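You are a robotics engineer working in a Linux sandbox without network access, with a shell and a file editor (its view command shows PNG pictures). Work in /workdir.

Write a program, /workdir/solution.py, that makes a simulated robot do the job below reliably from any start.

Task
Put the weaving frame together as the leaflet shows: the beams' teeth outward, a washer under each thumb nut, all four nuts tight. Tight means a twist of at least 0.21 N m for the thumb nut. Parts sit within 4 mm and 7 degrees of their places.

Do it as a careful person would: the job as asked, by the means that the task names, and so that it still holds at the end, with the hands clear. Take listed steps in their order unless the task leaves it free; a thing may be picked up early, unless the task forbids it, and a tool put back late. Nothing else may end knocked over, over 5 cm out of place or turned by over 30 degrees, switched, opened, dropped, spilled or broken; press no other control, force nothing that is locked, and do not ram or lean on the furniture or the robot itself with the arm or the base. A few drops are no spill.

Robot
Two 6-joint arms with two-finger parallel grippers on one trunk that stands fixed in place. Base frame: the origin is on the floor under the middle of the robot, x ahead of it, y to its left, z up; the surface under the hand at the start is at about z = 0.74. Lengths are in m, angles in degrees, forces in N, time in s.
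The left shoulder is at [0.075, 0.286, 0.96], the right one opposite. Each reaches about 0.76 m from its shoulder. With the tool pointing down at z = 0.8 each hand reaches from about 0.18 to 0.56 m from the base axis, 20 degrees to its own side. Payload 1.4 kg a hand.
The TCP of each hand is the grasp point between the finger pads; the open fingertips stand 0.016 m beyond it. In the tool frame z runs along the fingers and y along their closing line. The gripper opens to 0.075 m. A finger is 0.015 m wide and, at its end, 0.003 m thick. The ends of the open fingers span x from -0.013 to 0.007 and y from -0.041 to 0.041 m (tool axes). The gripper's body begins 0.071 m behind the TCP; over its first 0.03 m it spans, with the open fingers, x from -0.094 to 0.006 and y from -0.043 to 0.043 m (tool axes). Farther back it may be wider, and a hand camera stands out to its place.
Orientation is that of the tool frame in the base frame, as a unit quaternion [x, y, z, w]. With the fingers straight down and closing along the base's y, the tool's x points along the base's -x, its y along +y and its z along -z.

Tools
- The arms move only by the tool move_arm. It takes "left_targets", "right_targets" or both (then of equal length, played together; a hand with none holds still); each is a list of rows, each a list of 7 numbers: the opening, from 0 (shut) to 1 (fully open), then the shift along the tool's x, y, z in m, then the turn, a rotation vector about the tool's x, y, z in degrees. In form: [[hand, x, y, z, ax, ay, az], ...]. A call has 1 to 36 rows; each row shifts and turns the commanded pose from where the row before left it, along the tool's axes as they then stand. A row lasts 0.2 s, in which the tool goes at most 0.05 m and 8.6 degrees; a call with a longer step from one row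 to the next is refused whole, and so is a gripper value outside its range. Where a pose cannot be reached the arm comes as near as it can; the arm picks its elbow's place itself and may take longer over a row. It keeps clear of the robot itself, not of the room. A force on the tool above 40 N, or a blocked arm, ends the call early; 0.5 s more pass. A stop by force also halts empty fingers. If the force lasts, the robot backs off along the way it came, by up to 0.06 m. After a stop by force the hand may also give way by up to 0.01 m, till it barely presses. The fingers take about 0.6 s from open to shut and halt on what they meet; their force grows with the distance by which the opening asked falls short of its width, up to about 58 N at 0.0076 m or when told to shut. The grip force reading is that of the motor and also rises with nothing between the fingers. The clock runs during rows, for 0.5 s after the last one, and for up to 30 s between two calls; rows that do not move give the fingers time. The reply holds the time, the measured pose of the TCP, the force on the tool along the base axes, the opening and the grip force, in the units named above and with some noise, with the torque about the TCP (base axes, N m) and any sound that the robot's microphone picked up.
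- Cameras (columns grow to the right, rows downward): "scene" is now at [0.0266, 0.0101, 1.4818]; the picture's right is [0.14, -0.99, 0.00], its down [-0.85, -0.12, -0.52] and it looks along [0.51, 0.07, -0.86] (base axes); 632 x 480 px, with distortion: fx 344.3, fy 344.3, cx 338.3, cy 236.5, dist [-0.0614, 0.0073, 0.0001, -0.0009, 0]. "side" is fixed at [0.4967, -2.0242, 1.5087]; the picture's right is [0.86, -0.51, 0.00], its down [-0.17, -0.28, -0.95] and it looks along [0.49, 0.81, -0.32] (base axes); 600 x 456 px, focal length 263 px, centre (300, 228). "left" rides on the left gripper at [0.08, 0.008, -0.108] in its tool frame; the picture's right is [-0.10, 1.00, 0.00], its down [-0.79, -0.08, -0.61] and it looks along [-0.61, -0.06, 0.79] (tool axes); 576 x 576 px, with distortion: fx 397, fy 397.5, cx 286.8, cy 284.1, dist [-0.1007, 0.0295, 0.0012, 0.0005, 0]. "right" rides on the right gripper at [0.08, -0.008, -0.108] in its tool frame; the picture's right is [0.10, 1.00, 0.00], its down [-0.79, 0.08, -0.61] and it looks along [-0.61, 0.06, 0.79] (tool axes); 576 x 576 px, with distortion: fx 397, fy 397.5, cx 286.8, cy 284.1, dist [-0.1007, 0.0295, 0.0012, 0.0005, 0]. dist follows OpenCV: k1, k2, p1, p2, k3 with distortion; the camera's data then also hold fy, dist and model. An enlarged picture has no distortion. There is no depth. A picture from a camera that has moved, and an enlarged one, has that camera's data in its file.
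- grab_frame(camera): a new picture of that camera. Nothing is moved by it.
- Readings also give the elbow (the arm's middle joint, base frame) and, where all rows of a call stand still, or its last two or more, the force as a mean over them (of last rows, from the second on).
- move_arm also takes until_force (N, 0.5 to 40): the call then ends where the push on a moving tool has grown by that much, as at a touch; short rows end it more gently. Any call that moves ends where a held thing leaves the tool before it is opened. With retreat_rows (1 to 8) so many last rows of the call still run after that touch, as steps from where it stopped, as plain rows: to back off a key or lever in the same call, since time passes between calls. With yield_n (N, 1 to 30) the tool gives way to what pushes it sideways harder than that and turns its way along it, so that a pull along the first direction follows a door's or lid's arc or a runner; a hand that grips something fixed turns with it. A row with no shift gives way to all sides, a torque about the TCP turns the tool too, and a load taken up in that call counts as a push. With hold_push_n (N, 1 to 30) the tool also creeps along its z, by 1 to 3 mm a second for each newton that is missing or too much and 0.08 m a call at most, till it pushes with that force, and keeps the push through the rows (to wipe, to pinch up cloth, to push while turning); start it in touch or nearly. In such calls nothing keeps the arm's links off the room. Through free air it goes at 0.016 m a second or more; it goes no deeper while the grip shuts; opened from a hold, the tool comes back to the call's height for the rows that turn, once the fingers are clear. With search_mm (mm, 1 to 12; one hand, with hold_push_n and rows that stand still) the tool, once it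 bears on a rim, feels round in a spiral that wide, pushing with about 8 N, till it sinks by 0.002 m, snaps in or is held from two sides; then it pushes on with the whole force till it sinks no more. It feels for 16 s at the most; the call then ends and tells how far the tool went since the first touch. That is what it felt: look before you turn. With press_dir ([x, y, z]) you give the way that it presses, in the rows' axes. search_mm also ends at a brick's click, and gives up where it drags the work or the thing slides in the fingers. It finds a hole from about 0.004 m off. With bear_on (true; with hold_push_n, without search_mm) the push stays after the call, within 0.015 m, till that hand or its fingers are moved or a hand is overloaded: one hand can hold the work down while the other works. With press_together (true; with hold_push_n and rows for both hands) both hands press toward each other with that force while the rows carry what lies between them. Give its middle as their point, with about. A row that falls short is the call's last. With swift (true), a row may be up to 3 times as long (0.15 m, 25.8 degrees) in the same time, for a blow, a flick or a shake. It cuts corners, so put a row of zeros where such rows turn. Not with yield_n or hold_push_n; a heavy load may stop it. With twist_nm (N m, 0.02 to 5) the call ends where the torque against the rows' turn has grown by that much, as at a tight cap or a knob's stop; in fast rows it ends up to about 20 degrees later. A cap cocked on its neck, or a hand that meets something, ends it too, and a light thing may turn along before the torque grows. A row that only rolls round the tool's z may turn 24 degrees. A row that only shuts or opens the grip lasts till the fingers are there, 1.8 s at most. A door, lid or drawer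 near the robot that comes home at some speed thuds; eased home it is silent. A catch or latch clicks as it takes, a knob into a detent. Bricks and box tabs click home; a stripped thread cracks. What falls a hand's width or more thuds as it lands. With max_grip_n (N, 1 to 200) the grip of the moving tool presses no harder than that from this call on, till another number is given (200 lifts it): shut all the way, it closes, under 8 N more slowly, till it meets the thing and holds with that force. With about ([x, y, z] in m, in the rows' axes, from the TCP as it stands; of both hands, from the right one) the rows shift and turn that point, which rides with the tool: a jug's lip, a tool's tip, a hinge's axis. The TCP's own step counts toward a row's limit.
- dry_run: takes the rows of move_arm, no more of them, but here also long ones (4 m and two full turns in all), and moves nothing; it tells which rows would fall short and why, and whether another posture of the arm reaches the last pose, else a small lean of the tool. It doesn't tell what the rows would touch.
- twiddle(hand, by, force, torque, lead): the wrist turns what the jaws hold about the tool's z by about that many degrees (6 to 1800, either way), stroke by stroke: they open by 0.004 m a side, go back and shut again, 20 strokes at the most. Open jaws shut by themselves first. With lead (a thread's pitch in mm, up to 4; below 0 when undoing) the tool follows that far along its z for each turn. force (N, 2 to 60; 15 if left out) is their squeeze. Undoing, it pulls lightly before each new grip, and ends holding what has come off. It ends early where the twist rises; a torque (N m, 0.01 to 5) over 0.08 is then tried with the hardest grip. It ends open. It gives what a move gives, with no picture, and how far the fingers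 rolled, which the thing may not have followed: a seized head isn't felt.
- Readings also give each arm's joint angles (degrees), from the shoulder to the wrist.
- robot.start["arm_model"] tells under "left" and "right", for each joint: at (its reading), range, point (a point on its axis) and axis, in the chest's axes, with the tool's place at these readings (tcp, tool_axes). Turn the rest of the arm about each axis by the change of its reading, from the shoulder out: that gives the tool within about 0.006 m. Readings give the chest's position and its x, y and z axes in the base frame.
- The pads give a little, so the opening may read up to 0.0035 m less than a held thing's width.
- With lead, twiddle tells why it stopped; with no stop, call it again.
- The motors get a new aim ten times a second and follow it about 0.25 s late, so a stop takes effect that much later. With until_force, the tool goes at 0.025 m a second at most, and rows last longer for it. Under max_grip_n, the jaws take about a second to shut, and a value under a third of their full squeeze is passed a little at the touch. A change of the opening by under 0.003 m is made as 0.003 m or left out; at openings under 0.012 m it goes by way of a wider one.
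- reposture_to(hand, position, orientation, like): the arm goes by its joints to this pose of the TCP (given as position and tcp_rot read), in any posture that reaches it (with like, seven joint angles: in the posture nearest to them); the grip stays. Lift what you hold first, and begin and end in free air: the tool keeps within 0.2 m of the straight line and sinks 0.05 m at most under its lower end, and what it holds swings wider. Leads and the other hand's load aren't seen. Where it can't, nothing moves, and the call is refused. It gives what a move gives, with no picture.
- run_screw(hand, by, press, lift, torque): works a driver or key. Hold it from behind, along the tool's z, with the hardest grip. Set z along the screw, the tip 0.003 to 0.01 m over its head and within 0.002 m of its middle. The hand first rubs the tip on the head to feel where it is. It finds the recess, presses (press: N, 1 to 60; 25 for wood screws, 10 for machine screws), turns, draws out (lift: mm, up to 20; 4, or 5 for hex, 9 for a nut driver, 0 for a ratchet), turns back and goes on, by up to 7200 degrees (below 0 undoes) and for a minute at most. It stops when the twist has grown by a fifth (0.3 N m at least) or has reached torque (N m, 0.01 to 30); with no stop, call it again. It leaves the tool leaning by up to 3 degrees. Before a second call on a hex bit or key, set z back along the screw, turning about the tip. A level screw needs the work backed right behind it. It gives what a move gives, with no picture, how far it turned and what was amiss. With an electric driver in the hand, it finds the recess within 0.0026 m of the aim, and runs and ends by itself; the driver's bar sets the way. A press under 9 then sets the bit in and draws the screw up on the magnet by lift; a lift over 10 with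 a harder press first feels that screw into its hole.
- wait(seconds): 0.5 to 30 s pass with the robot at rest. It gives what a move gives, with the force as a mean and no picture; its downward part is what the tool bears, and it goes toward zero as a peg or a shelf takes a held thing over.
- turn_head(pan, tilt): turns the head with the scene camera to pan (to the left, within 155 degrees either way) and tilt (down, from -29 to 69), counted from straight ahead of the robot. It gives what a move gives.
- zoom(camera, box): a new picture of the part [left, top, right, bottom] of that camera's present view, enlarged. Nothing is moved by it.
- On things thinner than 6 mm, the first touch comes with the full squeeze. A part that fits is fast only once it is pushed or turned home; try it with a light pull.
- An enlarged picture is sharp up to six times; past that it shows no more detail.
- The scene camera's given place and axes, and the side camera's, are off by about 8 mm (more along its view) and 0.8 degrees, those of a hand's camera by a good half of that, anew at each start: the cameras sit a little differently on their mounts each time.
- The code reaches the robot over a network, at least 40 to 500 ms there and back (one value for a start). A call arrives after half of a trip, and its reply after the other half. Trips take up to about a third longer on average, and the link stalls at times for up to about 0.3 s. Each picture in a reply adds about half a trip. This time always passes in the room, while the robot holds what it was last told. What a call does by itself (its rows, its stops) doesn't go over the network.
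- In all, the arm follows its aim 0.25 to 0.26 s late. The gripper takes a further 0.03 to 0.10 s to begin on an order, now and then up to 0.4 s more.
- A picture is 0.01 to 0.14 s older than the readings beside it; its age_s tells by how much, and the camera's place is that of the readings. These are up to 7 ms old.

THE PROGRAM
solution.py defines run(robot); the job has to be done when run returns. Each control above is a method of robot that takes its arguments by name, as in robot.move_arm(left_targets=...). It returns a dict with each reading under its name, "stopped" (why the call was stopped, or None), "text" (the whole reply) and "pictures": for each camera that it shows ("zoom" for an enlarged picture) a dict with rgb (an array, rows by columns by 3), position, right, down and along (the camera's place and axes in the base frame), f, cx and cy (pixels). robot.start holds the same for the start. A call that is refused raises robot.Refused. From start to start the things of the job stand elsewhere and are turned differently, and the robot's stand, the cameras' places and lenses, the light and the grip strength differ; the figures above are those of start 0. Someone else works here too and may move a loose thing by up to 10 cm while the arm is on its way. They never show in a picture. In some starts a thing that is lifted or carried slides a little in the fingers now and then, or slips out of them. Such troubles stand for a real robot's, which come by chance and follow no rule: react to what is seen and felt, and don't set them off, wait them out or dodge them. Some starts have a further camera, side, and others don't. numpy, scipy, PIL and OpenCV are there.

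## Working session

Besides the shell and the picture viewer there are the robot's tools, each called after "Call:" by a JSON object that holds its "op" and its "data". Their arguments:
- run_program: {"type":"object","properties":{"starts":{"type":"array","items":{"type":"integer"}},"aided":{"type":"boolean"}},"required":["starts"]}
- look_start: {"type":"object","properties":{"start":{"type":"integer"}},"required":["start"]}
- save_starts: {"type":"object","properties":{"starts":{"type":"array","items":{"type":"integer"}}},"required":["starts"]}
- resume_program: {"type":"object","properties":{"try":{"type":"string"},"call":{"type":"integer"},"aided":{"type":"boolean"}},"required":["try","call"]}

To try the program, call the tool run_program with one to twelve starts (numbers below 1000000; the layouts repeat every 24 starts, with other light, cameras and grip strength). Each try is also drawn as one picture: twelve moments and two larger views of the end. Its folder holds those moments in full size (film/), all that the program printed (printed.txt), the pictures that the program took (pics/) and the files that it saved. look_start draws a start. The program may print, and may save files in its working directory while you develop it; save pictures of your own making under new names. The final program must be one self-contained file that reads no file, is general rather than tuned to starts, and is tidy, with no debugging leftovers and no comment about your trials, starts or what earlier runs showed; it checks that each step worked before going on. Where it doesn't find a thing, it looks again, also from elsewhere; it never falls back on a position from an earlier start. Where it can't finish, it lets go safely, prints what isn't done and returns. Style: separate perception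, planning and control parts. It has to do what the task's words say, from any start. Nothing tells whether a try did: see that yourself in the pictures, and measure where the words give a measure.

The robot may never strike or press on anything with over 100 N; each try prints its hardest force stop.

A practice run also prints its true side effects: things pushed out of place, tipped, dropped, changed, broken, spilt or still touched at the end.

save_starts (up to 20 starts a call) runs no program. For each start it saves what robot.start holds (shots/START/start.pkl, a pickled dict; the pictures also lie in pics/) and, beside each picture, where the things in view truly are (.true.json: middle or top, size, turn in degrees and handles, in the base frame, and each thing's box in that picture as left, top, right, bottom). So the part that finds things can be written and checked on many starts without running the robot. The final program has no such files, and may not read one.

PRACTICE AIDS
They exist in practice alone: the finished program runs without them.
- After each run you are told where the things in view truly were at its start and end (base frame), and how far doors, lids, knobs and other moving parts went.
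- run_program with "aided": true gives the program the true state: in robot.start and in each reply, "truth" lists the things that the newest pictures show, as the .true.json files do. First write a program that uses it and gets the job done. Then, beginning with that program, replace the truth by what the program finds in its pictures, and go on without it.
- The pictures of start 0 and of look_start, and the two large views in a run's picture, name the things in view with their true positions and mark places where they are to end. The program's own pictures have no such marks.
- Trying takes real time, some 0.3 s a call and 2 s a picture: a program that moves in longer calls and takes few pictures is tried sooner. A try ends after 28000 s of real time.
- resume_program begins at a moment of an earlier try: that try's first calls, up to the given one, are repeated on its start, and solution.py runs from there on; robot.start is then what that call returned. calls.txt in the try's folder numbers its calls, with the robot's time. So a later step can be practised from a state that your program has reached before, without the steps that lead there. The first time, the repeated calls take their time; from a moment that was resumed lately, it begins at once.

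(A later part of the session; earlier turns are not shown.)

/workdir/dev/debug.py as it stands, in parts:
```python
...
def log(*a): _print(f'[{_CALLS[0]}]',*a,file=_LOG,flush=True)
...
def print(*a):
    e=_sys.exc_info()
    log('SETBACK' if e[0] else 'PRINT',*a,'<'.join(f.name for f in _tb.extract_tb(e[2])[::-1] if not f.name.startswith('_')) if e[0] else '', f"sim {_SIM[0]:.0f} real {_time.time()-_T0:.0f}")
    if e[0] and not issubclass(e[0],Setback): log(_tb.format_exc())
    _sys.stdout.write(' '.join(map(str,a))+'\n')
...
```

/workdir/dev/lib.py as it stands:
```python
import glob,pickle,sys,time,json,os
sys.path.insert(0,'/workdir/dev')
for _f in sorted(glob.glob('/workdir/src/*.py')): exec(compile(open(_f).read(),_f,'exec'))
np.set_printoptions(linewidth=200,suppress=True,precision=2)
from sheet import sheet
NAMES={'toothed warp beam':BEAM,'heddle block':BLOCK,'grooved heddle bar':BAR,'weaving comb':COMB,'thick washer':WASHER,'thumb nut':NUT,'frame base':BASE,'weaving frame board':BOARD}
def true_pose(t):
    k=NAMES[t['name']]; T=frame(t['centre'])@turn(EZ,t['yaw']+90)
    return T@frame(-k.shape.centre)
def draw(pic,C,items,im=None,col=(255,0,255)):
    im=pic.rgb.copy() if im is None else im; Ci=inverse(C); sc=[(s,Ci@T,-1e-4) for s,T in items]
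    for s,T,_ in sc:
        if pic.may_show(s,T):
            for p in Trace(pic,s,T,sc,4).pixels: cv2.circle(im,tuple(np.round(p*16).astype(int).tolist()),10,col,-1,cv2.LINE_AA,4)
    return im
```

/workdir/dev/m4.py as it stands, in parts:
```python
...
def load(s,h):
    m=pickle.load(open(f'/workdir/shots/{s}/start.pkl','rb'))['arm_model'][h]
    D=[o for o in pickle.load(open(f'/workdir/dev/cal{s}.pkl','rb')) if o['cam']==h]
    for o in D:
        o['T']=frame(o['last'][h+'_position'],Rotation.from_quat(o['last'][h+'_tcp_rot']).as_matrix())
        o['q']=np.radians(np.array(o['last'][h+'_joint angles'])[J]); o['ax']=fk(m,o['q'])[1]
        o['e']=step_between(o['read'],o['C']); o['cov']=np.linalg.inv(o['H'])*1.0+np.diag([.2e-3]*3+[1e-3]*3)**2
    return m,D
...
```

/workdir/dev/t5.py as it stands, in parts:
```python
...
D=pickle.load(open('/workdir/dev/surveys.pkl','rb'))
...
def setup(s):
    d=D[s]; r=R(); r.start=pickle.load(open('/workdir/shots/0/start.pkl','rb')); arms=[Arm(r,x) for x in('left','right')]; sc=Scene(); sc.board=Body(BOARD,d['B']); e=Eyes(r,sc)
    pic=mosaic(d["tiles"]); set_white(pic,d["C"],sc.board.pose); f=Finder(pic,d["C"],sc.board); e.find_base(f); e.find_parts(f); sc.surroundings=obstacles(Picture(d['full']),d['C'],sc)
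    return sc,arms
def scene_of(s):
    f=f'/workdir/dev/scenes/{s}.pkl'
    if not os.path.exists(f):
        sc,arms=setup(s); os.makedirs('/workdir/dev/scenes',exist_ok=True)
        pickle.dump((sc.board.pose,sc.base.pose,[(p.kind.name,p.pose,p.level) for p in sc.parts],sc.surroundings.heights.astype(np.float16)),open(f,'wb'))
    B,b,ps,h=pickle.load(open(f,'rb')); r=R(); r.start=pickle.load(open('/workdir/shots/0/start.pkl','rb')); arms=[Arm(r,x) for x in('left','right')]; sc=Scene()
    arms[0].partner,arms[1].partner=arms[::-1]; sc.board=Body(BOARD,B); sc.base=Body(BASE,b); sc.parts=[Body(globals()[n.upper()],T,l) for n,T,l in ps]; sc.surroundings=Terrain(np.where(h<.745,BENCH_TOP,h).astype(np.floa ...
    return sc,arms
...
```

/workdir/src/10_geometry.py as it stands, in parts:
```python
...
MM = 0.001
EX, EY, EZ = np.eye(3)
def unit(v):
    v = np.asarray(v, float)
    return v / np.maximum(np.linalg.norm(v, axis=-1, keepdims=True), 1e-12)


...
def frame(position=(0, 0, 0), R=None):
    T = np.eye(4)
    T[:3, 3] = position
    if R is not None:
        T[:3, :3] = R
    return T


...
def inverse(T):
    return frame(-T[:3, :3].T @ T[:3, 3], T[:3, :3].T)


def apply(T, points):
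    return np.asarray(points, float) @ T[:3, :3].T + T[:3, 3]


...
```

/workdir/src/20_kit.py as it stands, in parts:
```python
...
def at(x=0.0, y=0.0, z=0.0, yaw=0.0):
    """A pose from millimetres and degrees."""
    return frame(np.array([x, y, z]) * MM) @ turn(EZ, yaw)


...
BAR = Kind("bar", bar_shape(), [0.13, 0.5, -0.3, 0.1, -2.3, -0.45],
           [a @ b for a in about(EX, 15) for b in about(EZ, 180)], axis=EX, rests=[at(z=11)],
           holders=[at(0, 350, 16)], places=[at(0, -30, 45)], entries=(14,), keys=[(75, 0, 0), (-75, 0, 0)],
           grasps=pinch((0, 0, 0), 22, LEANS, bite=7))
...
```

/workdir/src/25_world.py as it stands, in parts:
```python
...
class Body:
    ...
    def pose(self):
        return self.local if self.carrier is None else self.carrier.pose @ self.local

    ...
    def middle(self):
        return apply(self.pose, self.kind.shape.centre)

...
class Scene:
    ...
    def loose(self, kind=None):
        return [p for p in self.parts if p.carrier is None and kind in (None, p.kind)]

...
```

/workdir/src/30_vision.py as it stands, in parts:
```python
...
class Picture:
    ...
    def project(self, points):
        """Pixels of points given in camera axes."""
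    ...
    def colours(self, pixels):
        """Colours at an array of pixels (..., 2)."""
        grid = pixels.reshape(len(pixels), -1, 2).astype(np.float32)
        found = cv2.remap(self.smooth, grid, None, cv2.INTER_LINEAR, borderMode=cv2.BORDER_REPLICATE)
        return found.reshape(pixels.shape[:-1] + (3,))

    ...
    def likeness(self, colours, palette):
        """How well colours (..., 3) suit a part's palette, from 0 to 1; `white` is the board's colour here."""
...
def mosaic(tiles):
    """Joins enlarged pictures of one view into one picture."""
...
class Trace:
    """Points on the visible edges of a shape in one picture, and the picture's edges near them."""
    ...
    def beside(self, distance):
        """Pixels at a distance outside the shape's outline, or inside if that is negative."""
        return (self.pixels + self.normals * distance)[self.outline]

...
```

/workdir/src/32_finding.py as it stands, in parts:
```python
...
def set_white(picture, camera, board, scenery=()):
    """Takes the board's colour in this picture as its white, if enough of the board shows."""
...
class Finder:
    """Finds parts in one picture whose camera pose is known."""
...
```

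```bash
cd /workdir; cat > /tmp/a.py <<'E'
exec(open('/workdir/dev/t5.py').read().split("if __name__")[0])
L=pickle.load(open('/workdir/runs/009_start35/log.pkl','rb'))
print([t for t in L[0]['truth0'] if 'bar' in t['name']]); print(D[35].keys())
J=Finder.judge
def judge(self,kind,pose,level,leeway):
    m,b=J(self,kind,pose,level,leeway)
    if kind is BAR: print('%.2f'%m,level,b.middle*1000,b.pose[:3,0])
    return m,b
Finder.judge=judge
sc=setup(35)[0]; old=scene_of(35)[0]; print(old.loose(BAR)[0].middle*1000,old.loose(BAR)[0].pose[:3,0])
d=D[35]; pic=mosaic(d['tiles']); im=draw(pic,d['C'],[(BAR.shape,old.loose(BAR)[0].pose)],col=(0,255,0)); im=draw(pic,d['C'],[(BAR.shape,sc.loose(BAR)[0].pose)],im)
p=pic.project(apply(inverse(d['C']),sc.loose(BAR)[0].middle[None]))[0].astype(int); cv2.imwrite('/workdir/pics/s.png',cv2.resize(im[max(p[1]-170,0):p[1]+170,max(p[0]-170,0):p[0]+170,::-1],None,fx=2,fy=2))
E
python3 /tmp/a.py
```

```text
[{'name': 'grooved heddle bar', 'centre': [0.479, 0.4, 0.76], 'size': [0.022, 0.19, 0.022], 'yaw': -64.0, 'tilt': 0, 'foot_top_z': [0.749, 0.771]}]
dict_keys(['tiles', 'full', 'C', 'B', 'truth'])
0.07 True [468.64 -10.16 794.  ] [ 1.    0.01 -0.  ]
0.12 True [459.75 370.72 765.  ] [ 1.   -0.01  0.  ]
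0.47 True [452.89 387.16 759.7 ] [ 0.9   0.44 -0.  ]
0.46 True [452.56 386.93 759.7 ] [ 0.9   0.44 -0.  ]
0.35 True [663.68   0.8  750.7 ] [-0.09  1.   -0.  ]
0.21 False [674.02  -7.36 753.24] [ 0.17  0.98 -0.02]
0.22 True [676.22  -7.51 750.7 ] [ 0.16  0.99 -0.  ]
0.13 True [665.38 -87.01 750.7 ] [-0.09  1.   -0.  ]
0.13 True [664.66 -89.26 750.7 ] [-0.17  0.99 -0.  ]
0.58 False [219.13 -32.92 754.2 ] [ 0.01  1.   -0.05]
0.57 True [220.14 -32.97 750.7 ] [ 0.  1. -0.]
0.42 True [220.25 -20.67 750.66] [-0.  1.  0.]
0.96 False [468.57 392.56 769.03] [ 0.87  0.46 -0.17]
0.82 True [474.63 397.7  759.37] [0.9  0.44 0.  ]
0.93 False [474.73 396.34 765.61] [ 0.89  0.45 -0.1 ]
0.90 True [478.72 399.61 759.69] [ 0.9   0.44 -0.  ]
[478.88 399.7  759.7 ] [ 0.9   0.44 -0.  ]
```

View /workdir/pics/s.png

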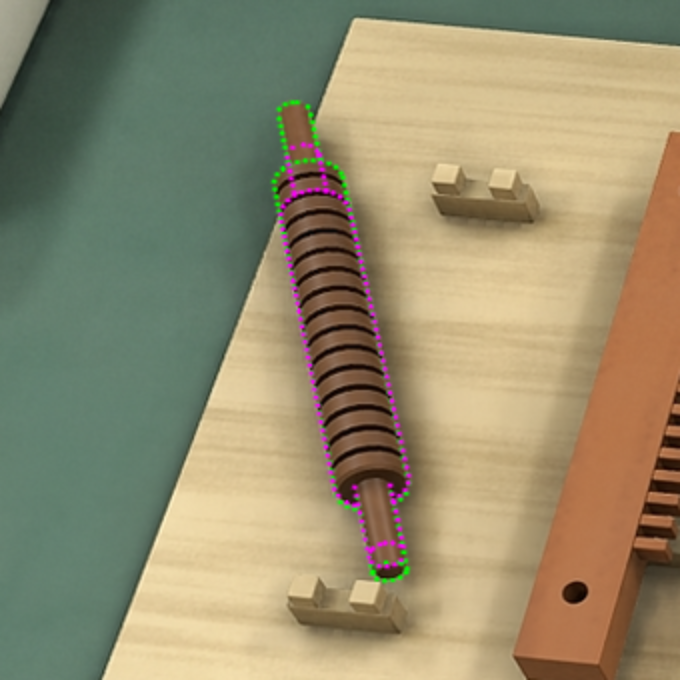

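```bash
cd /workdir; cat > /tmp/a.py <<'E'
exec(open('/workdir/dev/t5.py').read().split("if __name__")[0])
import collections; S=collections.defaultdict(list)
def spill(pic,C,kind,pose,k=3):
    T=inverse(C)@pose; tr=Trace(pic,kind.shape,T,[(kind.shape,T,-1e-4)],3); w=tr.weight[tr.outline]
    return [np.average(pic.likeness(pic.colours(tr.beside(d)[None]),kind.colours[:1])[0],weights=w) for d in(-2.5,k)]
for s in D:
    d=D[s]; pic=mosaic(d['tiles']); sc=scene_of(s)[0]; set_white(pic,d['C'],sc.board.pose)
    for p in sc.parts: S[p.kind.name].append(spill(pic,d['C'],p.kind,p.pose))
    b=sc.loose(BAR)[0]; print(s,' '.join('%.2f'%-np.diff(spill(pic,d['C'],BAR,b.pose@at(x)))[0] for x in(-40,-24,-16,-8,-4,0,4,8,16,24,40)))
for k,v in S.items(): v=np.array(v); print(k,'in',np.percentile(v[:,0],[0,10,50]),'out',np.percentile(v[:,1],[50,90,100]))
T=frame(np.array([468.57,392.56,769.03])*MM,np.c_[unit([.87,.46,-.17]),unit(np.cross(EZ,[.87,.46,-.17])),np.cross(unit([.87,.46,-.17]),unit(np.cross(EZ,[.87,.46,-.17])))]); print(spill(pic,d['C'],BAR,T),spill(pic,d['C'],BAR,b.pose))
E
python3 /tmp/a.py
```

```text
0 0.34 0.49 0.55 0.64 0.77 0.94 0.69 0.62 0.51 0.47 0.32
1 0.32 0.45 0.50 0.60 0.69 0.88 0.66 0.64 0.53 0.43 0.30
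3 0.33 0.48 0.53 0.60 0.69 0.86 0.62 0.59 0.49 0.40 0.32
4 0.30 0.41 0.54 0.62 0.62 0.82 0.59 0.65 0.53 0.43 0.33
6 0.40 0.48 0.53 0.64 0.70 0.92 0.64 0.64 0.52 0.47 0.34
7 0.30 0.40 0.47 0.59 0.60 0.84 0.60 0.60 0.49 0.41 0.28
8 0.29 0.42 0.51 0.58 0.61 0.87 0.65 0.65 0.49 0.41 0.31
10 0.31 0.45 0.49 0.59 0.65 0.89 0.63 0.59 0.53 0.43 0.30
26 0.29 0.42 0.50 0.57 0.68 0.88 0.64 0.61 0.54 0.42 0.32
29 0.33 0.51 0.58 0.67 0.80 0.95 0.72 0.59 0.53 0.49 0.34
33 0.29 0.46 0.51 0.63 0.69 0.91 0.69 0.61 0.53 0.47 0.35
35 0.32 0.42 0.56 0.62 0.67 0.92 0.76 0.58 0.54 0.47 0.37
beam in [0.94 0.98 0.99] out [0.2  0.25 0.27]
comb in [0.8  0.81 0.82] out [0.36 0.36 0.37]
bar in [0.86 0.87 0.92] out [0.04 0.04 0.05]
block in [0.52 0.64 0.8 ] out [0.11 0.16 0.43]
nut in [0.29 0.33 0.57] out [0.   0.   0.11]
washer in [0.56 0.76 0.85] out [0. 0. 0.]
[np.float64(0.9779676368681051), np.float64(0.30259643261042024)] [np.float64(0.9682128645157607), np.float64(0.04466858789625361)]
```

```bash
cd /workdir; ls; wc -l src/*.py; cat dev/build.sh; ls dev
```

```text
dev
pics
runs
shots
solution.py
src
start0
    11 src/00_head.py
   192 src/10_geometry.py
   226 src/20_kit.py
   137 src/25_world.py
   315 src/30_vision.py
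   214 src/32_finding.py
   252 src/34_tracking.py
   140 src/40_kinematics.py
   349 src/50_planning.py
    94 src/60_control.py
   247 src/65_handling.py
   134 src/67_screwing.py
    89 src/70_job.py
  2400 total
#!/bin/bash
# build.sh [extra dev files]: joins src/*.py (and dev files) into solution.py
cd /workdir; python3 - "$@" <<'P'
import glob,sys
parts=[open(f).read().strip('\n') for f in sorted(glob.glob('src/*.py'))+sys.argv[1:]]
open('solution.py','w').write('\n\n\n'.join(parts)+'\n')
compile(open('solution.py').read(),'solution.py','exec')
P
L
R
__pycache__
all7
ba.py
bp.py
build.sh
c1.py
cal11.pkl
cal2.pkl
cal5.pkl
cal9.pkl
calls.py
crop.py
debug.py
ed.py
f1.py
f2.py
fake.py
g1.py
k0.py
lib.py
m1.pkl
m1.py
m2.pkl
m2.py
m3.py
m4.py
m5.py
m6.py
m7.py
m8.py
main1.py
marks
marks.py
meas.py
mos.py
movedbase.py
plot.py
presses.py
raw.py
relook.py
replay.py
rerun.py
reshape.py
resnap.py
resume.txt
resurvey.py
s1.py
scenes
sheet.py
slid.py
surveys.pkl
t1.py
t2.py
t3.py
t4.py
t5.py
t6.py
t7.py
t8.py
t9.py
why.py
x1.py
x2.py
x3.py
x4.py
x5.py
x6.py
x7.py
```

```bash
cd /workdir; cat src/00_head.py src/10_geometry.py src/20_kit.py src/25_world.py
```

```text
"""Puts the weaving frame together: beams, washers, thumb nuts, heddle blocks, heddle bar, comb."""
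import contextlib
import functools
import itertools
import math

import cv2
import numpy as np
from scipy.ndimage import minimum_filter
from scipy.spatial import ConvexHull
from scipy.spatial.transform import Rotation
# ======================================================================================
# Geometry
# ======================================================================================
MM = 0.001
EX, EY, EZ = np.eye(3)


def unit(v):
    v = np.asarray(v, float)
    return v / np.maximum(np.linalg.norm(v, axis=-1, keepdims=True), 1e-12)


def rot(vector):
    """Rotation matrix of a rotation vector (radians)."""
    return cv2.Rodrigues(np.asarray(vector, float))[0]


def rot_vector(R):
    return Rotation.from_matrix(R).as_rotvec()


def frame(position=(0, 0, 0), R=None):
    T = np.eye(4)
    T[:3, 3] = position
    if R is not None:
        T[:3, :3] = R
    return T


def turn(axis, degrees):
    return frame(R=rot(unit(axis) * math.radians(degrees)))


def inverse(T):
    return frame(-T[:3, :3].T @ T[:3, 3], T[:3, :3].T)


def apply(T, points):
    return np.asarray(points, float) @ T[:3, :3].T + T[:3, 3]


def shifted(T, shift):
    return frame(T[:3, 3] + shift, T[:3, :3])


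def turned_about(T, point, vector):
    """The pose T turned about a point by a rotation vector, both given in T's parent frame."""
    R = rot(vector)
    return frame(point + R @ (T[:3, 3] - point), R @ T[:3, :3])


def nudged(T, step):
    """The pose T after a step: shift, then turn about its own origin, in the parent's axes."""
    return frame(T[:3, 3] + step[:3], rot(step[3:]) @ T[:3, :3])


def step_between(A, B):
    """The step that takes pose A to pose B."""
    return np.r_[B[:3, 3] - A[:3, 3], rot_vector(B[:3, :3] @ A[:3, :3].T)]


def gap(A, B):
    """Distance (m) and angle (degrees) between two poses."""
    step = step_between(A, B)
    return np.linalg.norm(step[:3]), math.degrees(np.linalg.norm(step[3:]))


def between(A, B, share):
    return nudged(A, step_between(A, B) * share)


def angle_between(u, v):
    return math.degrees(math.acos(np.clip(unit(u) @ unit(v), -1, 1)))


def aligning(u, v):
    """Rotation vector of the shortest turn that takes direction u to direction v."""
    axis = np.cross(unit(u), unit(v))
    return unit(axis) * math.atan2(np.linalg.norm(axis), unit(u) @ unit(v))


def heading(v):
    return math.degrees(math.atan2(v[1], v[0]))


def wrapped(degrees, period=360.0):
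    return (degrees + period / 2) % period - period / 2


def skew(v):
    return np.array([[0, -v[2], v[1]], [v[2], 0, -v[0]], [-v[1], v[0], 0]])


def rectangle(x0, x1, y0, y1):
    return np.array([[x0, y0], [x1, y0], [x1, y1], [x0, y1]], float)


def polygon(radius, corners, centre=(0, 0), phase=0.0):
    a = (np.arange(corners) + phase) * 2 * math.pi / corners
    return np.c_[np.cos(a), np.sin(a)] * radius + centre


class Solid:
    """A convex body, as its corners and the planes (normal, offset) that bound it."""

    def __init__(self, corners):
        self.corners = np.asarray(corners, float)
        planes = ConvexHull(self.corners).equations
        self.planes = planes[np.unique(np.round(planes, 6), axis=0, return_index=True)[1]]
        self.centre = (self.corners.min(0) + self.corners.max(0)) / 2
        self.radius = np.linalg.norm(self.corners - self.centre, axis=1).max()

    def distance(self, points):
        """Lower bound of each point's distance from the solid; negative inside."""
        return (points @ self.planes[:, :3].T + self.planes[:, 3]).max(1)

    def blocks(self, points, eye, grow):
        """Which lines of sight from the points to the eye pass through the solid."""
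        at_point = points @ self.planes[:, :3].T + self.planes[:, 3] - grow
        at_eye = self.planes[:, :3] @ eye + self.planes[:, 3] - grow
        fall = at_point - at_eye
        cross = at_point / np.where(np.abs(fall) < 1e-12, 1e-12, fall)
        enter = np.where(fall >= 0, cross, 0).max(1)
        leave = np.where(fall < 0, cross, 1).min(1)
        return np.maximum(enter, 0) < np.minimum(leave, 1)


class Shape:
    """A rigid shape: edges to be matched in pictures, and convex solids that hide and collide.

    Its builders take millimetres. An edge has two ends, the normals of its two faces, a weight,
    and a kind: a CREASE shows with either face, a ROUND one only on the outline.
    """
    CREASE, ROUND = 0, 1

    def __init__(self):
        self.solids, self._edges, self._teeth = [], [], []

    def edge(self, a, b, first, second, kind=CREASE, weight=1.0):
        if weight > 0:
            self._edges.append(np.r_[np.asarray(a) * MM, np.asarray(b) * MM, first, second, kind, weight])

    def solid(self, corners):
        self.solids.append(Solid(np.asarray(corners, float) * MM))

    def prism(self, outline, z0, z1, axes=np.eye(3), kind=CREASE, weights=(1, 1, 1), solid=True, ends=CREASE):
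        """An outline (anticlockwise) drawn out along z; weights are for its foot, side and top edges."""
        low = np.c_[outline, np.full(len(outline), z0)] @ axes.T
        high = np.c_[outline, np.full(len(outline), z1)] @ axes.T
        up = axes[:, 2]
        sides = unit(np.cross(np.roll(low, -1, 0) - low, up))
        for i in range(len(outline)):
            j = (i + 1) % len(outline)
            self.edge(low[i], low[j], sides[i], -up, ends, weights[0])
            self.edge(low[i], high[i], sides[i], sides[i - 1], kind, weights[1])
            self.edge(high[i], high[j], sides[i], up, ends, weights[2])
        if solid:
            self.solid(np.r_[low, high])

    def box(self, x0, x1, y0, y1, z0, z1, weights=(1, 1, 1)):
        self.prism(rectangle(x0, x1, y0, y1), z0, z1, weights=weights)

    def cylinder(self, radius, z0, z1, centre=(0, 0), axes=np.eye(3), weights=(1, 1, 1), ends=CREASE):
        self.prism(polygon(radius, 36, centre), z0, z1, axes, self.ROUND, weights, False, ends)
        outline = polygon(radius, 12, centre)
        self.solid(np.r_[np.c_[outline, np.full(12, z0)], np.c_[outline, np.full(12, z1)]] @ axes.T)

    def teeth(self, middles, half_width, *extent, weights):
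        """A row of boxes along x. One is easily taken for another, so they only count in a close fit."""
        first = len(self._edges)
        for x in middles:
            self.box(x - half_width, x + half_width, *extent, weights)
        self._teeth += range(first, len(self._edges))

    def rim(self, outline, z, facing=1, weight=1.0):
        """The rim of a hole in a face that looks up or down."""
        points = np.c_[outline, np.full(len(outline), z)]
        for a, b in zip(points, np.roll(points, -1, 0)):
            self.edge(a, b, EZ * facing, EZ * facing, weight=weight)

    def finished(self):
        table = np.array(self._edges).reshape(-1, 14)
        self.a, self.b, self.first, self.second = (table[:, i:i + 3] for i in (0, 3, 6, 9))
        self.round, self.weight = table[:, 12] == self.ROUND, table[:, 13]
        self.distinct = ~np.isin(np.arange(len(table)), self._teeth)
        self.corners = np.concatenate([s.corners for s in self.solids])
        self.centre = (self.corners.min(0) + self.corners.max(0)) / 2
        self.radius = np.linalg.norm(self.corners - self.centre, axis=1).max()
        return self

    def distance(self, points):
        return np.min([s.distance(points) for s in self.solids], axis=0)
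# ======================================================================================
# The kit and the gripper: shapes, places in the finished frame, and ways to hold each part
# ======================================================================================
ALONG_X = np.array([[0, 0, 1.0], [1, 0, 0], [0, 1, 0]])   # an outline in (y, z), drawn out along x
DOWN = np.diag([-1.0, 1.0, -1.0])                         # fingers down, camera toward the robot
BOARD_HALF = np.array([0.1545, 0.4191])
BOARD_THICKNESS = 0.009
FINGER_END = np.array([[6.5, -16], [6, 16], [-4, 16], [-36, -16]])   # its inner face, tool x and z, mm


def at(x=0.0, y=0.0, z=0.0, yaw=0.0):
    """A pose from millimetres and degrees."""
    return frame(np.array([x, y, z]) * MM) @ turn(EZ, yaw)


def board_shape():
    s = Shape()
    s.box(-154.5, 154.5, -419.1, 419.1, -9, 0, (0.3, 0.3, 1))
    s.box(88, 132, -395, -175, 0, 16, (0.3, 1, 1))
    for y in (-200, -270):
        s.rim(rectangle(103.4, 116.6, y - 6.6, y + 6.6), 16)
    s.box(31, 39, -382, -182.5, 0, 7.8, (0.3, 1, 1))
    for side in (-1, 1):
        s.box(side * 45 - 5, side * 45 + 5, 180, 297, 0, 10, (0.3, 1, 1))
        for y in (205, 275):
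            s.box(side * 90 - 4, side * 90 + 4, y - 4, y + 4, 0, 10, (0, 0, 0))
        s.box(side * 78 - 4, side * 78 + 4, 334.5, 365.5, 0, 11, (0.3, 0.5, 0.5))
        for y in (336.7, 355.6):
            s.box(side * 78 - 4, side * 78 + 4, y, y + 7.7, 11, 19, (0, 0.5, 0.5))
    return s


def base_shape():
    s = Shape()
    half = [[-88, -130], [-62, -130], [-62, 24], [62, 24], [62, -130], [88, -130]]
    rest = [[88, 130], [62, 130], [62, 56], [-62, 56], [-62, 130], [-88, 130]]
    s.prism(np.array(half + rest, float), 0, 20, weights=(0.3, 1, 1), solid=False)
    s.box(-88, 88, 24, 56, 0, 20, (0, 0, 0))
    s.rim(rectangle(-15.6, 15.6, 35.5, 44.5), 20)
    for x in (-75, 75):
        s.box(x - 13, x + 13, -130, 130, 0, 20, (0, 0, 0))
        s.rim(rectangle(x - 6.45, x + 6.45, -36.45, -23.55), 20)
        for y in (-110, 110):
            s.cylinder(3, 20, 53, (x, y), weights=(0, 1, 0.3))
    return s


def beam_shape():
    s = Shape()
    s.box(-97.8, 97.8, -12.9, 12.9, 0, 16, (0.5, 1, 1))
    for x in (-75, 75):
        s.rim(polygon(3.65, 24, (x, 0)), 16, weight=2)
    s.teeth(range(-56, 57, 8), 1.9, -22.8, -12, 8.4, 16, weights=(0.3, 0.3, 0.5))
    return s


def washer_shape():
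    s = Shape()
    s.cylinder(11, 0, 4, weights=(0.7, 1, 1))
    s.rim(polygon(3.6, 24), 4)
    return s


def nut_shape():
    s = Shape()
    s.prism(polygon(15, 12), 5, 14, weights=(0.7, 0.3, 1))
    s.cylinder(8, 0, 5, weights=(0.5, 0.3, 0))
    s.rim(polygon(3.2, 24), 14, weight=2)
    s.rim(polygon(3.2, 24), 0, facing=-1, weight=2)
    return s


def block_shape():
    s = Shape()
    outline = [[-15, 12], [15, 12], [15, 46], [5.75, 46], [5.75, 32], [-5.75, 32], [-5.75, 46], [-15, 46]]
    s.prism(np.array(outline, float), -10, 10, ALONG_X, solid=False)
    s.box(-10, 10, -15, 15, 12, 32, (0, 0, 0))
    s.box(-10, 10, -15, -5.75, 12, 46, (0, 0, 0))
    s.box(-10, 10, 5.75, 15, 12, 46, (0, 0, 0))
    s.box(-5.9, 5.9, -5.9, 5.9, 0, 13, (0.3, 1, 0))
    return s


def bar_shape():
    s = Shape()
    s.cylinder(10.7, -63, 63, axes=ALONG_X, weights=(1, 0.6, 1), ends=s.ROUND)   # its painted rings look like creases
    s.cylinder(5, -94, 94, axes=ALONG_X, weights=(2, 0.6, 2))
    return s


def comb_shape():
    s = Shape()
    s.box(-13, 13, -2, 2, 0, 2, (0, 0, 0))
    s.box(-15, 15, -3.8, 3.8, 1.8, 42, (1, 1, 0))
    s.box(-25.5, 25.5, -3.8, 3.8, 41, 51)
    s.teeth(range(-16, 17, 8), 1.65, -2.8, 2.8, 50, 74, weights=(0, 0.5, 0.5))
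    for x in (-24, 24):
        s.box(x - 1.65, x + 1.65, -2.8, 2.8, 50, 74, (0, 0.5, 0.5))
    return s


@functools.lru_cache(maxsize=None)
def gripper_shape(opening_mm):
    """The hand in the tool frame: the ends of both fingers first, then the rest."""
    s = Shape()
    inner = opening_mm / 2
    sections = [(16, -4, 6, 2.6), (-16, -36, 6.5, 6.5), (-60, -88, 7, 20)]   # z, x from, x to, thickness
    for pair in (sections[:2], sections[1:]):
        for side in (-1, 1):
            s.solid([[x, side * (inner + y), z] for z, *xs, thick in pair for x in xs for y in (0, thick)])
    reach = max(inner + 22, 50)
    s.box(-95, 9, -reach, reach, -110, -60, (0, 0, 0))
    s.cylinder(40, -205, -110, (-44, 0), weights=(0, 0, 0))
    return s.finished()


def pinch(point, width, tilts, closing=EY, pad=None, bite=None, cost=0.0):
    """Grasps (tool pose in the part's frame, width, cost) about a point of the part, tilted about the closing line.

    The point comes to a given spot of the pads, or to their middle at `bite` above their lowest corner.
    """
    grasps = []
    for tilt in tilts:
        lean = turn(EY, -tilt)
        spot = pad
        if bite is not None:
            outline = apply(lean, np.insert(FINGER_END, 1, 0, axis=1))[:, [0, 2]]
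            level = outline[:, 1].max() - bite
            cuts = [a + (b - a) * (level - a[1]) / (b[1] - a[1]) for a, b in zip(outline, np.roll(outline, -1, 0))
                    if (a[1] > level) != (b[1] > level)]
            spot = apply(inverse(lean), np.insert(np.mean(cuts, 0), 1, 0))[[0, 2]]
        axes = frame(np.array(point) * MM, np.c_[np.cross(closing, -EZ), closing, -EZ])
        grasps.append((axes @ lean @ at(-spot[0], 0, -spot[1]), width * MM, cost))
    return grasps


def touches(tilts):
    """Tool poses in which the shut fingers' lowest point is at the origin."""
    return np.array([pose for pose, _, _ in pinch((0, 0, 0), 0, tilts, bite=0.1)])


class Kind:
    """What all parts of one sort have in common.

    Colours are ranges of log(red/green), log(blue/green) and log(green), with the board's colour as white:
    its own colour first, then what it looks like with a sheen.
    """

    def __init__(self, name, shape, colours=(), spins=(np.eye(4),), rests=(np.eye(4),), grasps=(), holders=(),
                 places=(), entries=(0,), thread=0, drop=0, axis=None, keys=((0, 0, 0),), contrast=0.6):
        self.name, self.shape = name, shape.finished()
        self.colours = np.array(colours, float).reshape(-1, 3, 2)
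        self.contrast = contrast       # the share of its edges that a picture usually shows
        self.spins = np.array(spins)   # turns that leave it looking the same
        self.axis = axis               # of a round part
        self.rests = rests             # how it can lie on a flat top at z = 0
        self.holders = holders         # where the board has a seat for it, in the board's frame
        self.places = places           # where it belongs, in the base's frame
        self.entries = np.array(entries) * MM   # how far above its place it meets a stud, a step or a socket
        self.thread = thread * MM               # how far it has to be screwed down
        self.drop = drop * MM                   # from how high it may be let go, if the fingertips reach under it
        self.keys = np.array(keys) * MM         # its points that have to meet the studs or sockets
        self.grasps, self.widths, self.costs = (np.array([grasp[i] for grasp in grasps]) for i in range(3))

    def nearest(self, pose, like, flats=False):
        """Of the poses that look the same as `pose`, the one nearest to `like`; a nut's flats only count if asked for."""
        if self.axis is not None and not flats:
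            axis, other = pose[:3, :3] @ self.axis, like[:3, :3] @ self.axis
            if self.axis @ EZ == 0 and axis @ other < 0:
                axis = -axis
            return frame(pose[:3, 3], rot(aligning(other, axis)) @ like[:3, :3])
        poses = pose @ self.spins
        return poses[np.einsum("nij,ij->n", poses[:, :3, :3], like[:3, :3]).argmax()]

    def headings(self, rest, step):
        """The headings, a step apart, at which it looks different when it lies in some way."""
        if self.axis is not None and abs(rest[2, :3] @ self.axis) > 0.5:
            return np.arange(0, 360 / len(self.spins), step)
        return np.arange(0, 180 if len(self.spins) > 1 and abs(rest[2, 2]) > 0.5 else 360, step)


def about(axis, step):
    return [turn(axis, angle) for angle in range(0, 360, step)]


LEANS = (-20, -10, 0, 10, 20, 28, 35, 42, 48)
ALL_ROUND = [lean + quarter * 90 for quarter in range(-2, 2) for lean in (0, 12, 24, 35, 45, 55, 66, 78)]
FLAT = turn(EZ, 15)[:3, 1]   # the normal of one of a nut's flats
NUT_OVER = at(z=14) @ turn(EX, 180)
STUDS = [(75, 110), (75, -110), (-75, 110), (-75, -110)]
BOARD = Kind("board", board_shape())
BASE = Kind("base", base_shape(), [0.04, 0.22, -0.32, -0.05, -1.2, 0.1], holders=[at(10)], contrast=0.82)
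BEAM = Kind("beam", beam_shape(), [0.24, 0.65, -0.6, -0.04, -1.9, 0],
            holders=[at(0, 205, 10), at(0, 275, 10)], places=[at(0, -110, 20), at(0, 110, 20, 180)],
            contrast=0.85, entries=(34, 16), keys=[(75, 0, 0), (-75, 0, 0)],
            grasps=[g for side in (1, -1) for g in pinch((0, -5, 10), 35.7, LEANS, EY * side, bite=8)])
WASHER = Kind("washer", washer_shape(), [-0.2, 0.05, 0.1, 0.36, -2.2, -0.5] + [-0.4, 0.3, -0.1, 0.6, -4, -1.6],
              about(EZ, 15), axis=EZ,
              holders=[at(35, y, 7.8) for y in (-200, -255, -310, -365)], places=[at(x, y, 36) for x, y in STUDS],
              contrast=0.82, entries=(18,), drop=5,
              grasps=pinch((0, 0, 2), 22, LEANS[1:-2], bite=3.5) + pinch((0, 0, 3), 22, LEANS[1:-2], bite=2.3, cost=0.8))
NUT = Kind("nut", nut_shape(),
           [-0.2, 0.35, -1.6, -0.34, -1.6, 0.6] + [-0.3, 0, -0.5, -0.14, 0, 0.6] + [-0.3, -0.06, 0.16, 0.4, 0, 0.6],
           about(EZ, 30), axis=EZ, rests=[at(), at(z=14.5) @ turn(EY, 90) @ turn(EZ, 15), NUT_OVER],
           places=[at(x, y, 40) for x, y in STUDS], entries=(14,), thread=6,
           grasps=pinch((0, 0, 9.5), 29, LEANS, FLAT, bite=6.5)
           + pinch((0, 0, 9.5), 29, (-90, -66, -55, -45, -35, 55, 66, 90), FLAT, pad=(1, 12), cost=2)
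           + [(NUT_OVER @ pose, *rest) for pose, *rest in pinch((0, 0, 7), 29, (0, 20, 35, 45, 50), FLAT, bite=5.5)])
BLOCK = Kind("block", block_shape(),
             [-2, -0.48, 0, 0.4, -2, 0.3] + [-0.6, -0.28, 0.18, 0.35, -0.25, 0.3], about(EZ, 180),
             rests=[at(), at(z=10) @ turn(EY, 90), at(z=15) @ turn(EX, 90), at(z=46) @ turn(EX, 180)],
             holders=[at(110, -200, 4), at(110, -270, 4)], places=[at(75, -30, 8), at(-75, -30, 8)], entries=(12,),
             grasps=pinch((0, 0, 28), 30, ALL_ROUND, pad=(1, 10)) + pinch((0, 0, 26), 20, ALL_ROUND, EX, pad=(1, 10))
             + pinch((0, 0, 28), 30, ALL_ROUND, pad=(1, 18.5), cost=1)
             + pinch((0, 0, 24), 20, [tilt for tilt in ALL_ROUND if abs(tilt) > 40], EX, pad=(1, 21), cost=1))
BAR = Kind("bar", bar_shape(), [0.13, 0.5, -0.3, 0.1, -2.3, -0.45],
           [a @ b for a in about(EX, 15) for b in about(EZ, 180)], axis=EX, rests=[at(z=11)],
           holders=[at(0, 350, 16)], places=[at(0, -30, 45)], entries=(14,), keys=[(75, 0, 0), (-75, 0, 0)],
           grasps=pinch((0, 0, 0), 22, LEANS, bite=7))
COMB = Kind("comb", comb_shape(), [0.5, 2, -0.1, 0.4, -2.6, -0.3], about(EZ, 180),
            rests=[at(), at(z=3.7) @ turn(EX, 90)], holders=[at(110, -360, 3)], places=[at(0, 40, 5)],
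            entries=(15,), keys=[(15, 0, 0), (-15, 0, 0)],
            grasps=pinch((0, 0, 46), 7.4, LEANS, pad=(0, 8)) + [
                g for pad in ((1, 10), (4, 14.2), (-2.5, 14.2))
                for g in pinch((0, 0, 46), 51, ALL_ROUND[5:-4], EX, pad=pad)])
STEPS = (BEAM, WASHER, NUT, BLOCK, BAR, COMB)   # in the leaflet's order
# ======================================================================================
# What is known of the bench: bodies and the height of everything
# ======================================================================================
BOARD_TOP = 0.749
BENCH_TOP = BOARD_TOP - BOARD_THICKNESS


def spread_of(shift_mm, turn_degrees):
    """The covariance of a pose from standard deviations, one for all axes or one for each."""
    return np.diag(np.r_[np.broadcast_to(shift_mm, 3) * MM, np.radians(np.broadcast_to(turn_degrees, 3))] ** 2)


def lying_spread(shift_mm, yaw_degrees):
    """The covariance of a pose that is known to lie flat at a known height."""
    return spread_of((shift_mm, shift_mm, 0.05), (0.03, 0.03, yaw_degrees))


class Body:
    """One real thing. It lies loose, or a carrier (an arm, the base) has it at a pose in its own frame."""

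    def __init__(self, kind, pose, level=True):
        self.kind, self.carrier, self.local, self.level = kind, None, pose, level
        self.spread = lying_spread(1, 1.5) if level else spread_of(1.5, 4)
        self.place = None   # which of its kind's places it fills
        self.tight = False

    @property
    def pose(self):
        return self.local if self.carrier is None else self.carrier.pose @ self.local

    @property
    def middle(self):
        return apply(self.pose, self.kind.shape.centre)

    def put(self, pose, carrier=None):
        self.carrier, self.local = carrier, pose if carrier is None else inverse(carrier.pose) @ pose

    def set_loose(self):
        self.put(self.pose)
        self.place, self.tight = None, False


class Terrain:
    """A map of the heights over the bench."""
    CELL = 1.5 * MM
    CORNER, SIZE = np.array([-0.05, -0.95]), (800, 1300)

    def __init__(self, heights=None):
        self.heights = np.full(self.SIZE, BENCH_TOP, np.float32) if heights is None else heights

    @classmethod
    def columns(cls, shape, T):
        """For each solid of a shape: the cells that it covers, and its lowest and highest points there."""
        for solid in shape.solids:
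            corners = (apply(T, solid.corners)[:, :2] - cls.CORNER) / cls.CELL
            low, high = np.maximum(corners.min(0), 0), np.minimum(corners.max(0) + 1, cls.SIZE)
            cells = np.mgrid[int(low[0]):max(int(high[0]), 0), int(low[1]):max(int(high[1]), 0)].reshape(2, -1).T
            normals = solid.planes[:, :3] @ T[:3, :3].T
            rise = np.where(np.abs(normals[:, 2]) < 1e-6, 1e-6, normals[:, 2])
            z = (normals @ T[:3, 3] - solid.planes[:, 3] - (cells * cls.CELL + cls.CORNER) @ normals[:, :2].T) / rise
            bottom, top = z[:, rise < 0].max(1), z[:, rise > 0].min(1)
            yield cells[bottom < top], bottom[bottom < top], top[bottom < top]

    @classmethod
    def underside(cls, shape, T):
        return np.concatenate([np.c_[cells * cls.CELL + cls.CORNER, bottom] for cells, bottom, _ in cls.columns(shape, T)])

    def with_bodies(self, bodies):
        heights = self.heights.copy()
        for body in bodies:
            for cells, _, top in self.columns(body.kind.shape, body.pose):
                heights[tuple(cells.T)] = np.maximum(heights[tuple(cells.T)], top)
        return Terrain(heights)

    def grown(self, margin):
        """The map with everything wider by a margin, or narrower if that is negative."""
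        size = 2 * int(round(abs(margin) / self.CELL)) + 1
        kernel = cv2.getStructuringElement(cv2.MORPH_ELLIPSE, (size, size))
        return Terrain((cv2.dilate if margin > 0 else cv2.erode)(self.heights, kernel))

    def height(self, points):
        cells = np.round((points[..., :2] - self.CORNER) / self.CELL).astype(int)
        return self.heights[np.clip(cells[..., 0], 0, self.SIZE[0] - 1), np.clip(cells[..., 1], 0, self.SIZE[1] - 1)]

    def clearance(self, points):
        """How far the lowest of some points (..., n, 3) stays above the map."""
        return (points[..., 2] - self.height(points)).min(-1)


class Scene:
    """The board, the base and the parts as last seen, and what else stands on the bench."""

    def __init__(self):
        self.board = self.base = None
        self.parts = []
        self.surroundings = Terrain()

    def loose(self, kind=None):
        return [p for p in self.parts if p.carrier is None and kind in (None, p.kind)]

    def seated(self, kind=None):
        return [p for p in self.parts if p.place is not None and kind in (None, p.kind)]

    def vacant(self, kind):
        return [i for i in range(len(kind.places)) if all(p.place != i for p in self.seated(kind))]

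    def place_pose(self, kind, place):
        return self.base.pose @ kind.places[place]

    def missing(self, kind):
        return len(kind.places) - sum(part.kind is kind for part in self.parts)

    def seat(self, part):
        """Counts a part as seated if it is seen to sit in a vacant place; returns whether it does."""
        kind = part.kind
        for place in self.vacant(kind):
            sideways, heights, angle = offset_from(kind, part.pose, self.place_pose(kind, place))
            upright = angle < max(5, math.degrees(2.5 * MM / kind.shape.radius))
            if upright and sideways < 3.5 * MM and -6 * MM < heights.min() and heights.max() < kind.thread + 2.5 * MM:
                seen = inverse(self.base.pose) @ kind.nearest(part.pose, self.place_pose(kind, place))
                height = kind.places[place][2, 3] + np.clip(heights.max(), 0, kind.thread)
                flats = inverse(self.base.pose) @ part.pose if kind is NUT else seen
                part.carrier, part.local = self.base, at(*seen[:2, 3] / MM, height / MM, heading(flats[:3, 0]))
                part.place, part.level = place, False
                return True
        return False

    def terrain(self, without=()):
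        bodies = [self.board, self.base] + self.loose() + self.seated()
        return self.surroundings.with_bodies([b for b in bodies if b is not None and b not in without])


def offset_from(kind, pose, goal):
    """How far a part is from a goal: its key points' largest distance sideways, their heights, its angle."""
    goal = kind.nearest(goal, pose)
    apart = apply(pose, kind.keys) - apply(goal, kind.keys)
    return np.linalg.norm(apart[:, :2], axis=1).max(), apart[:, 2], gap(pose, goal)[1]
```

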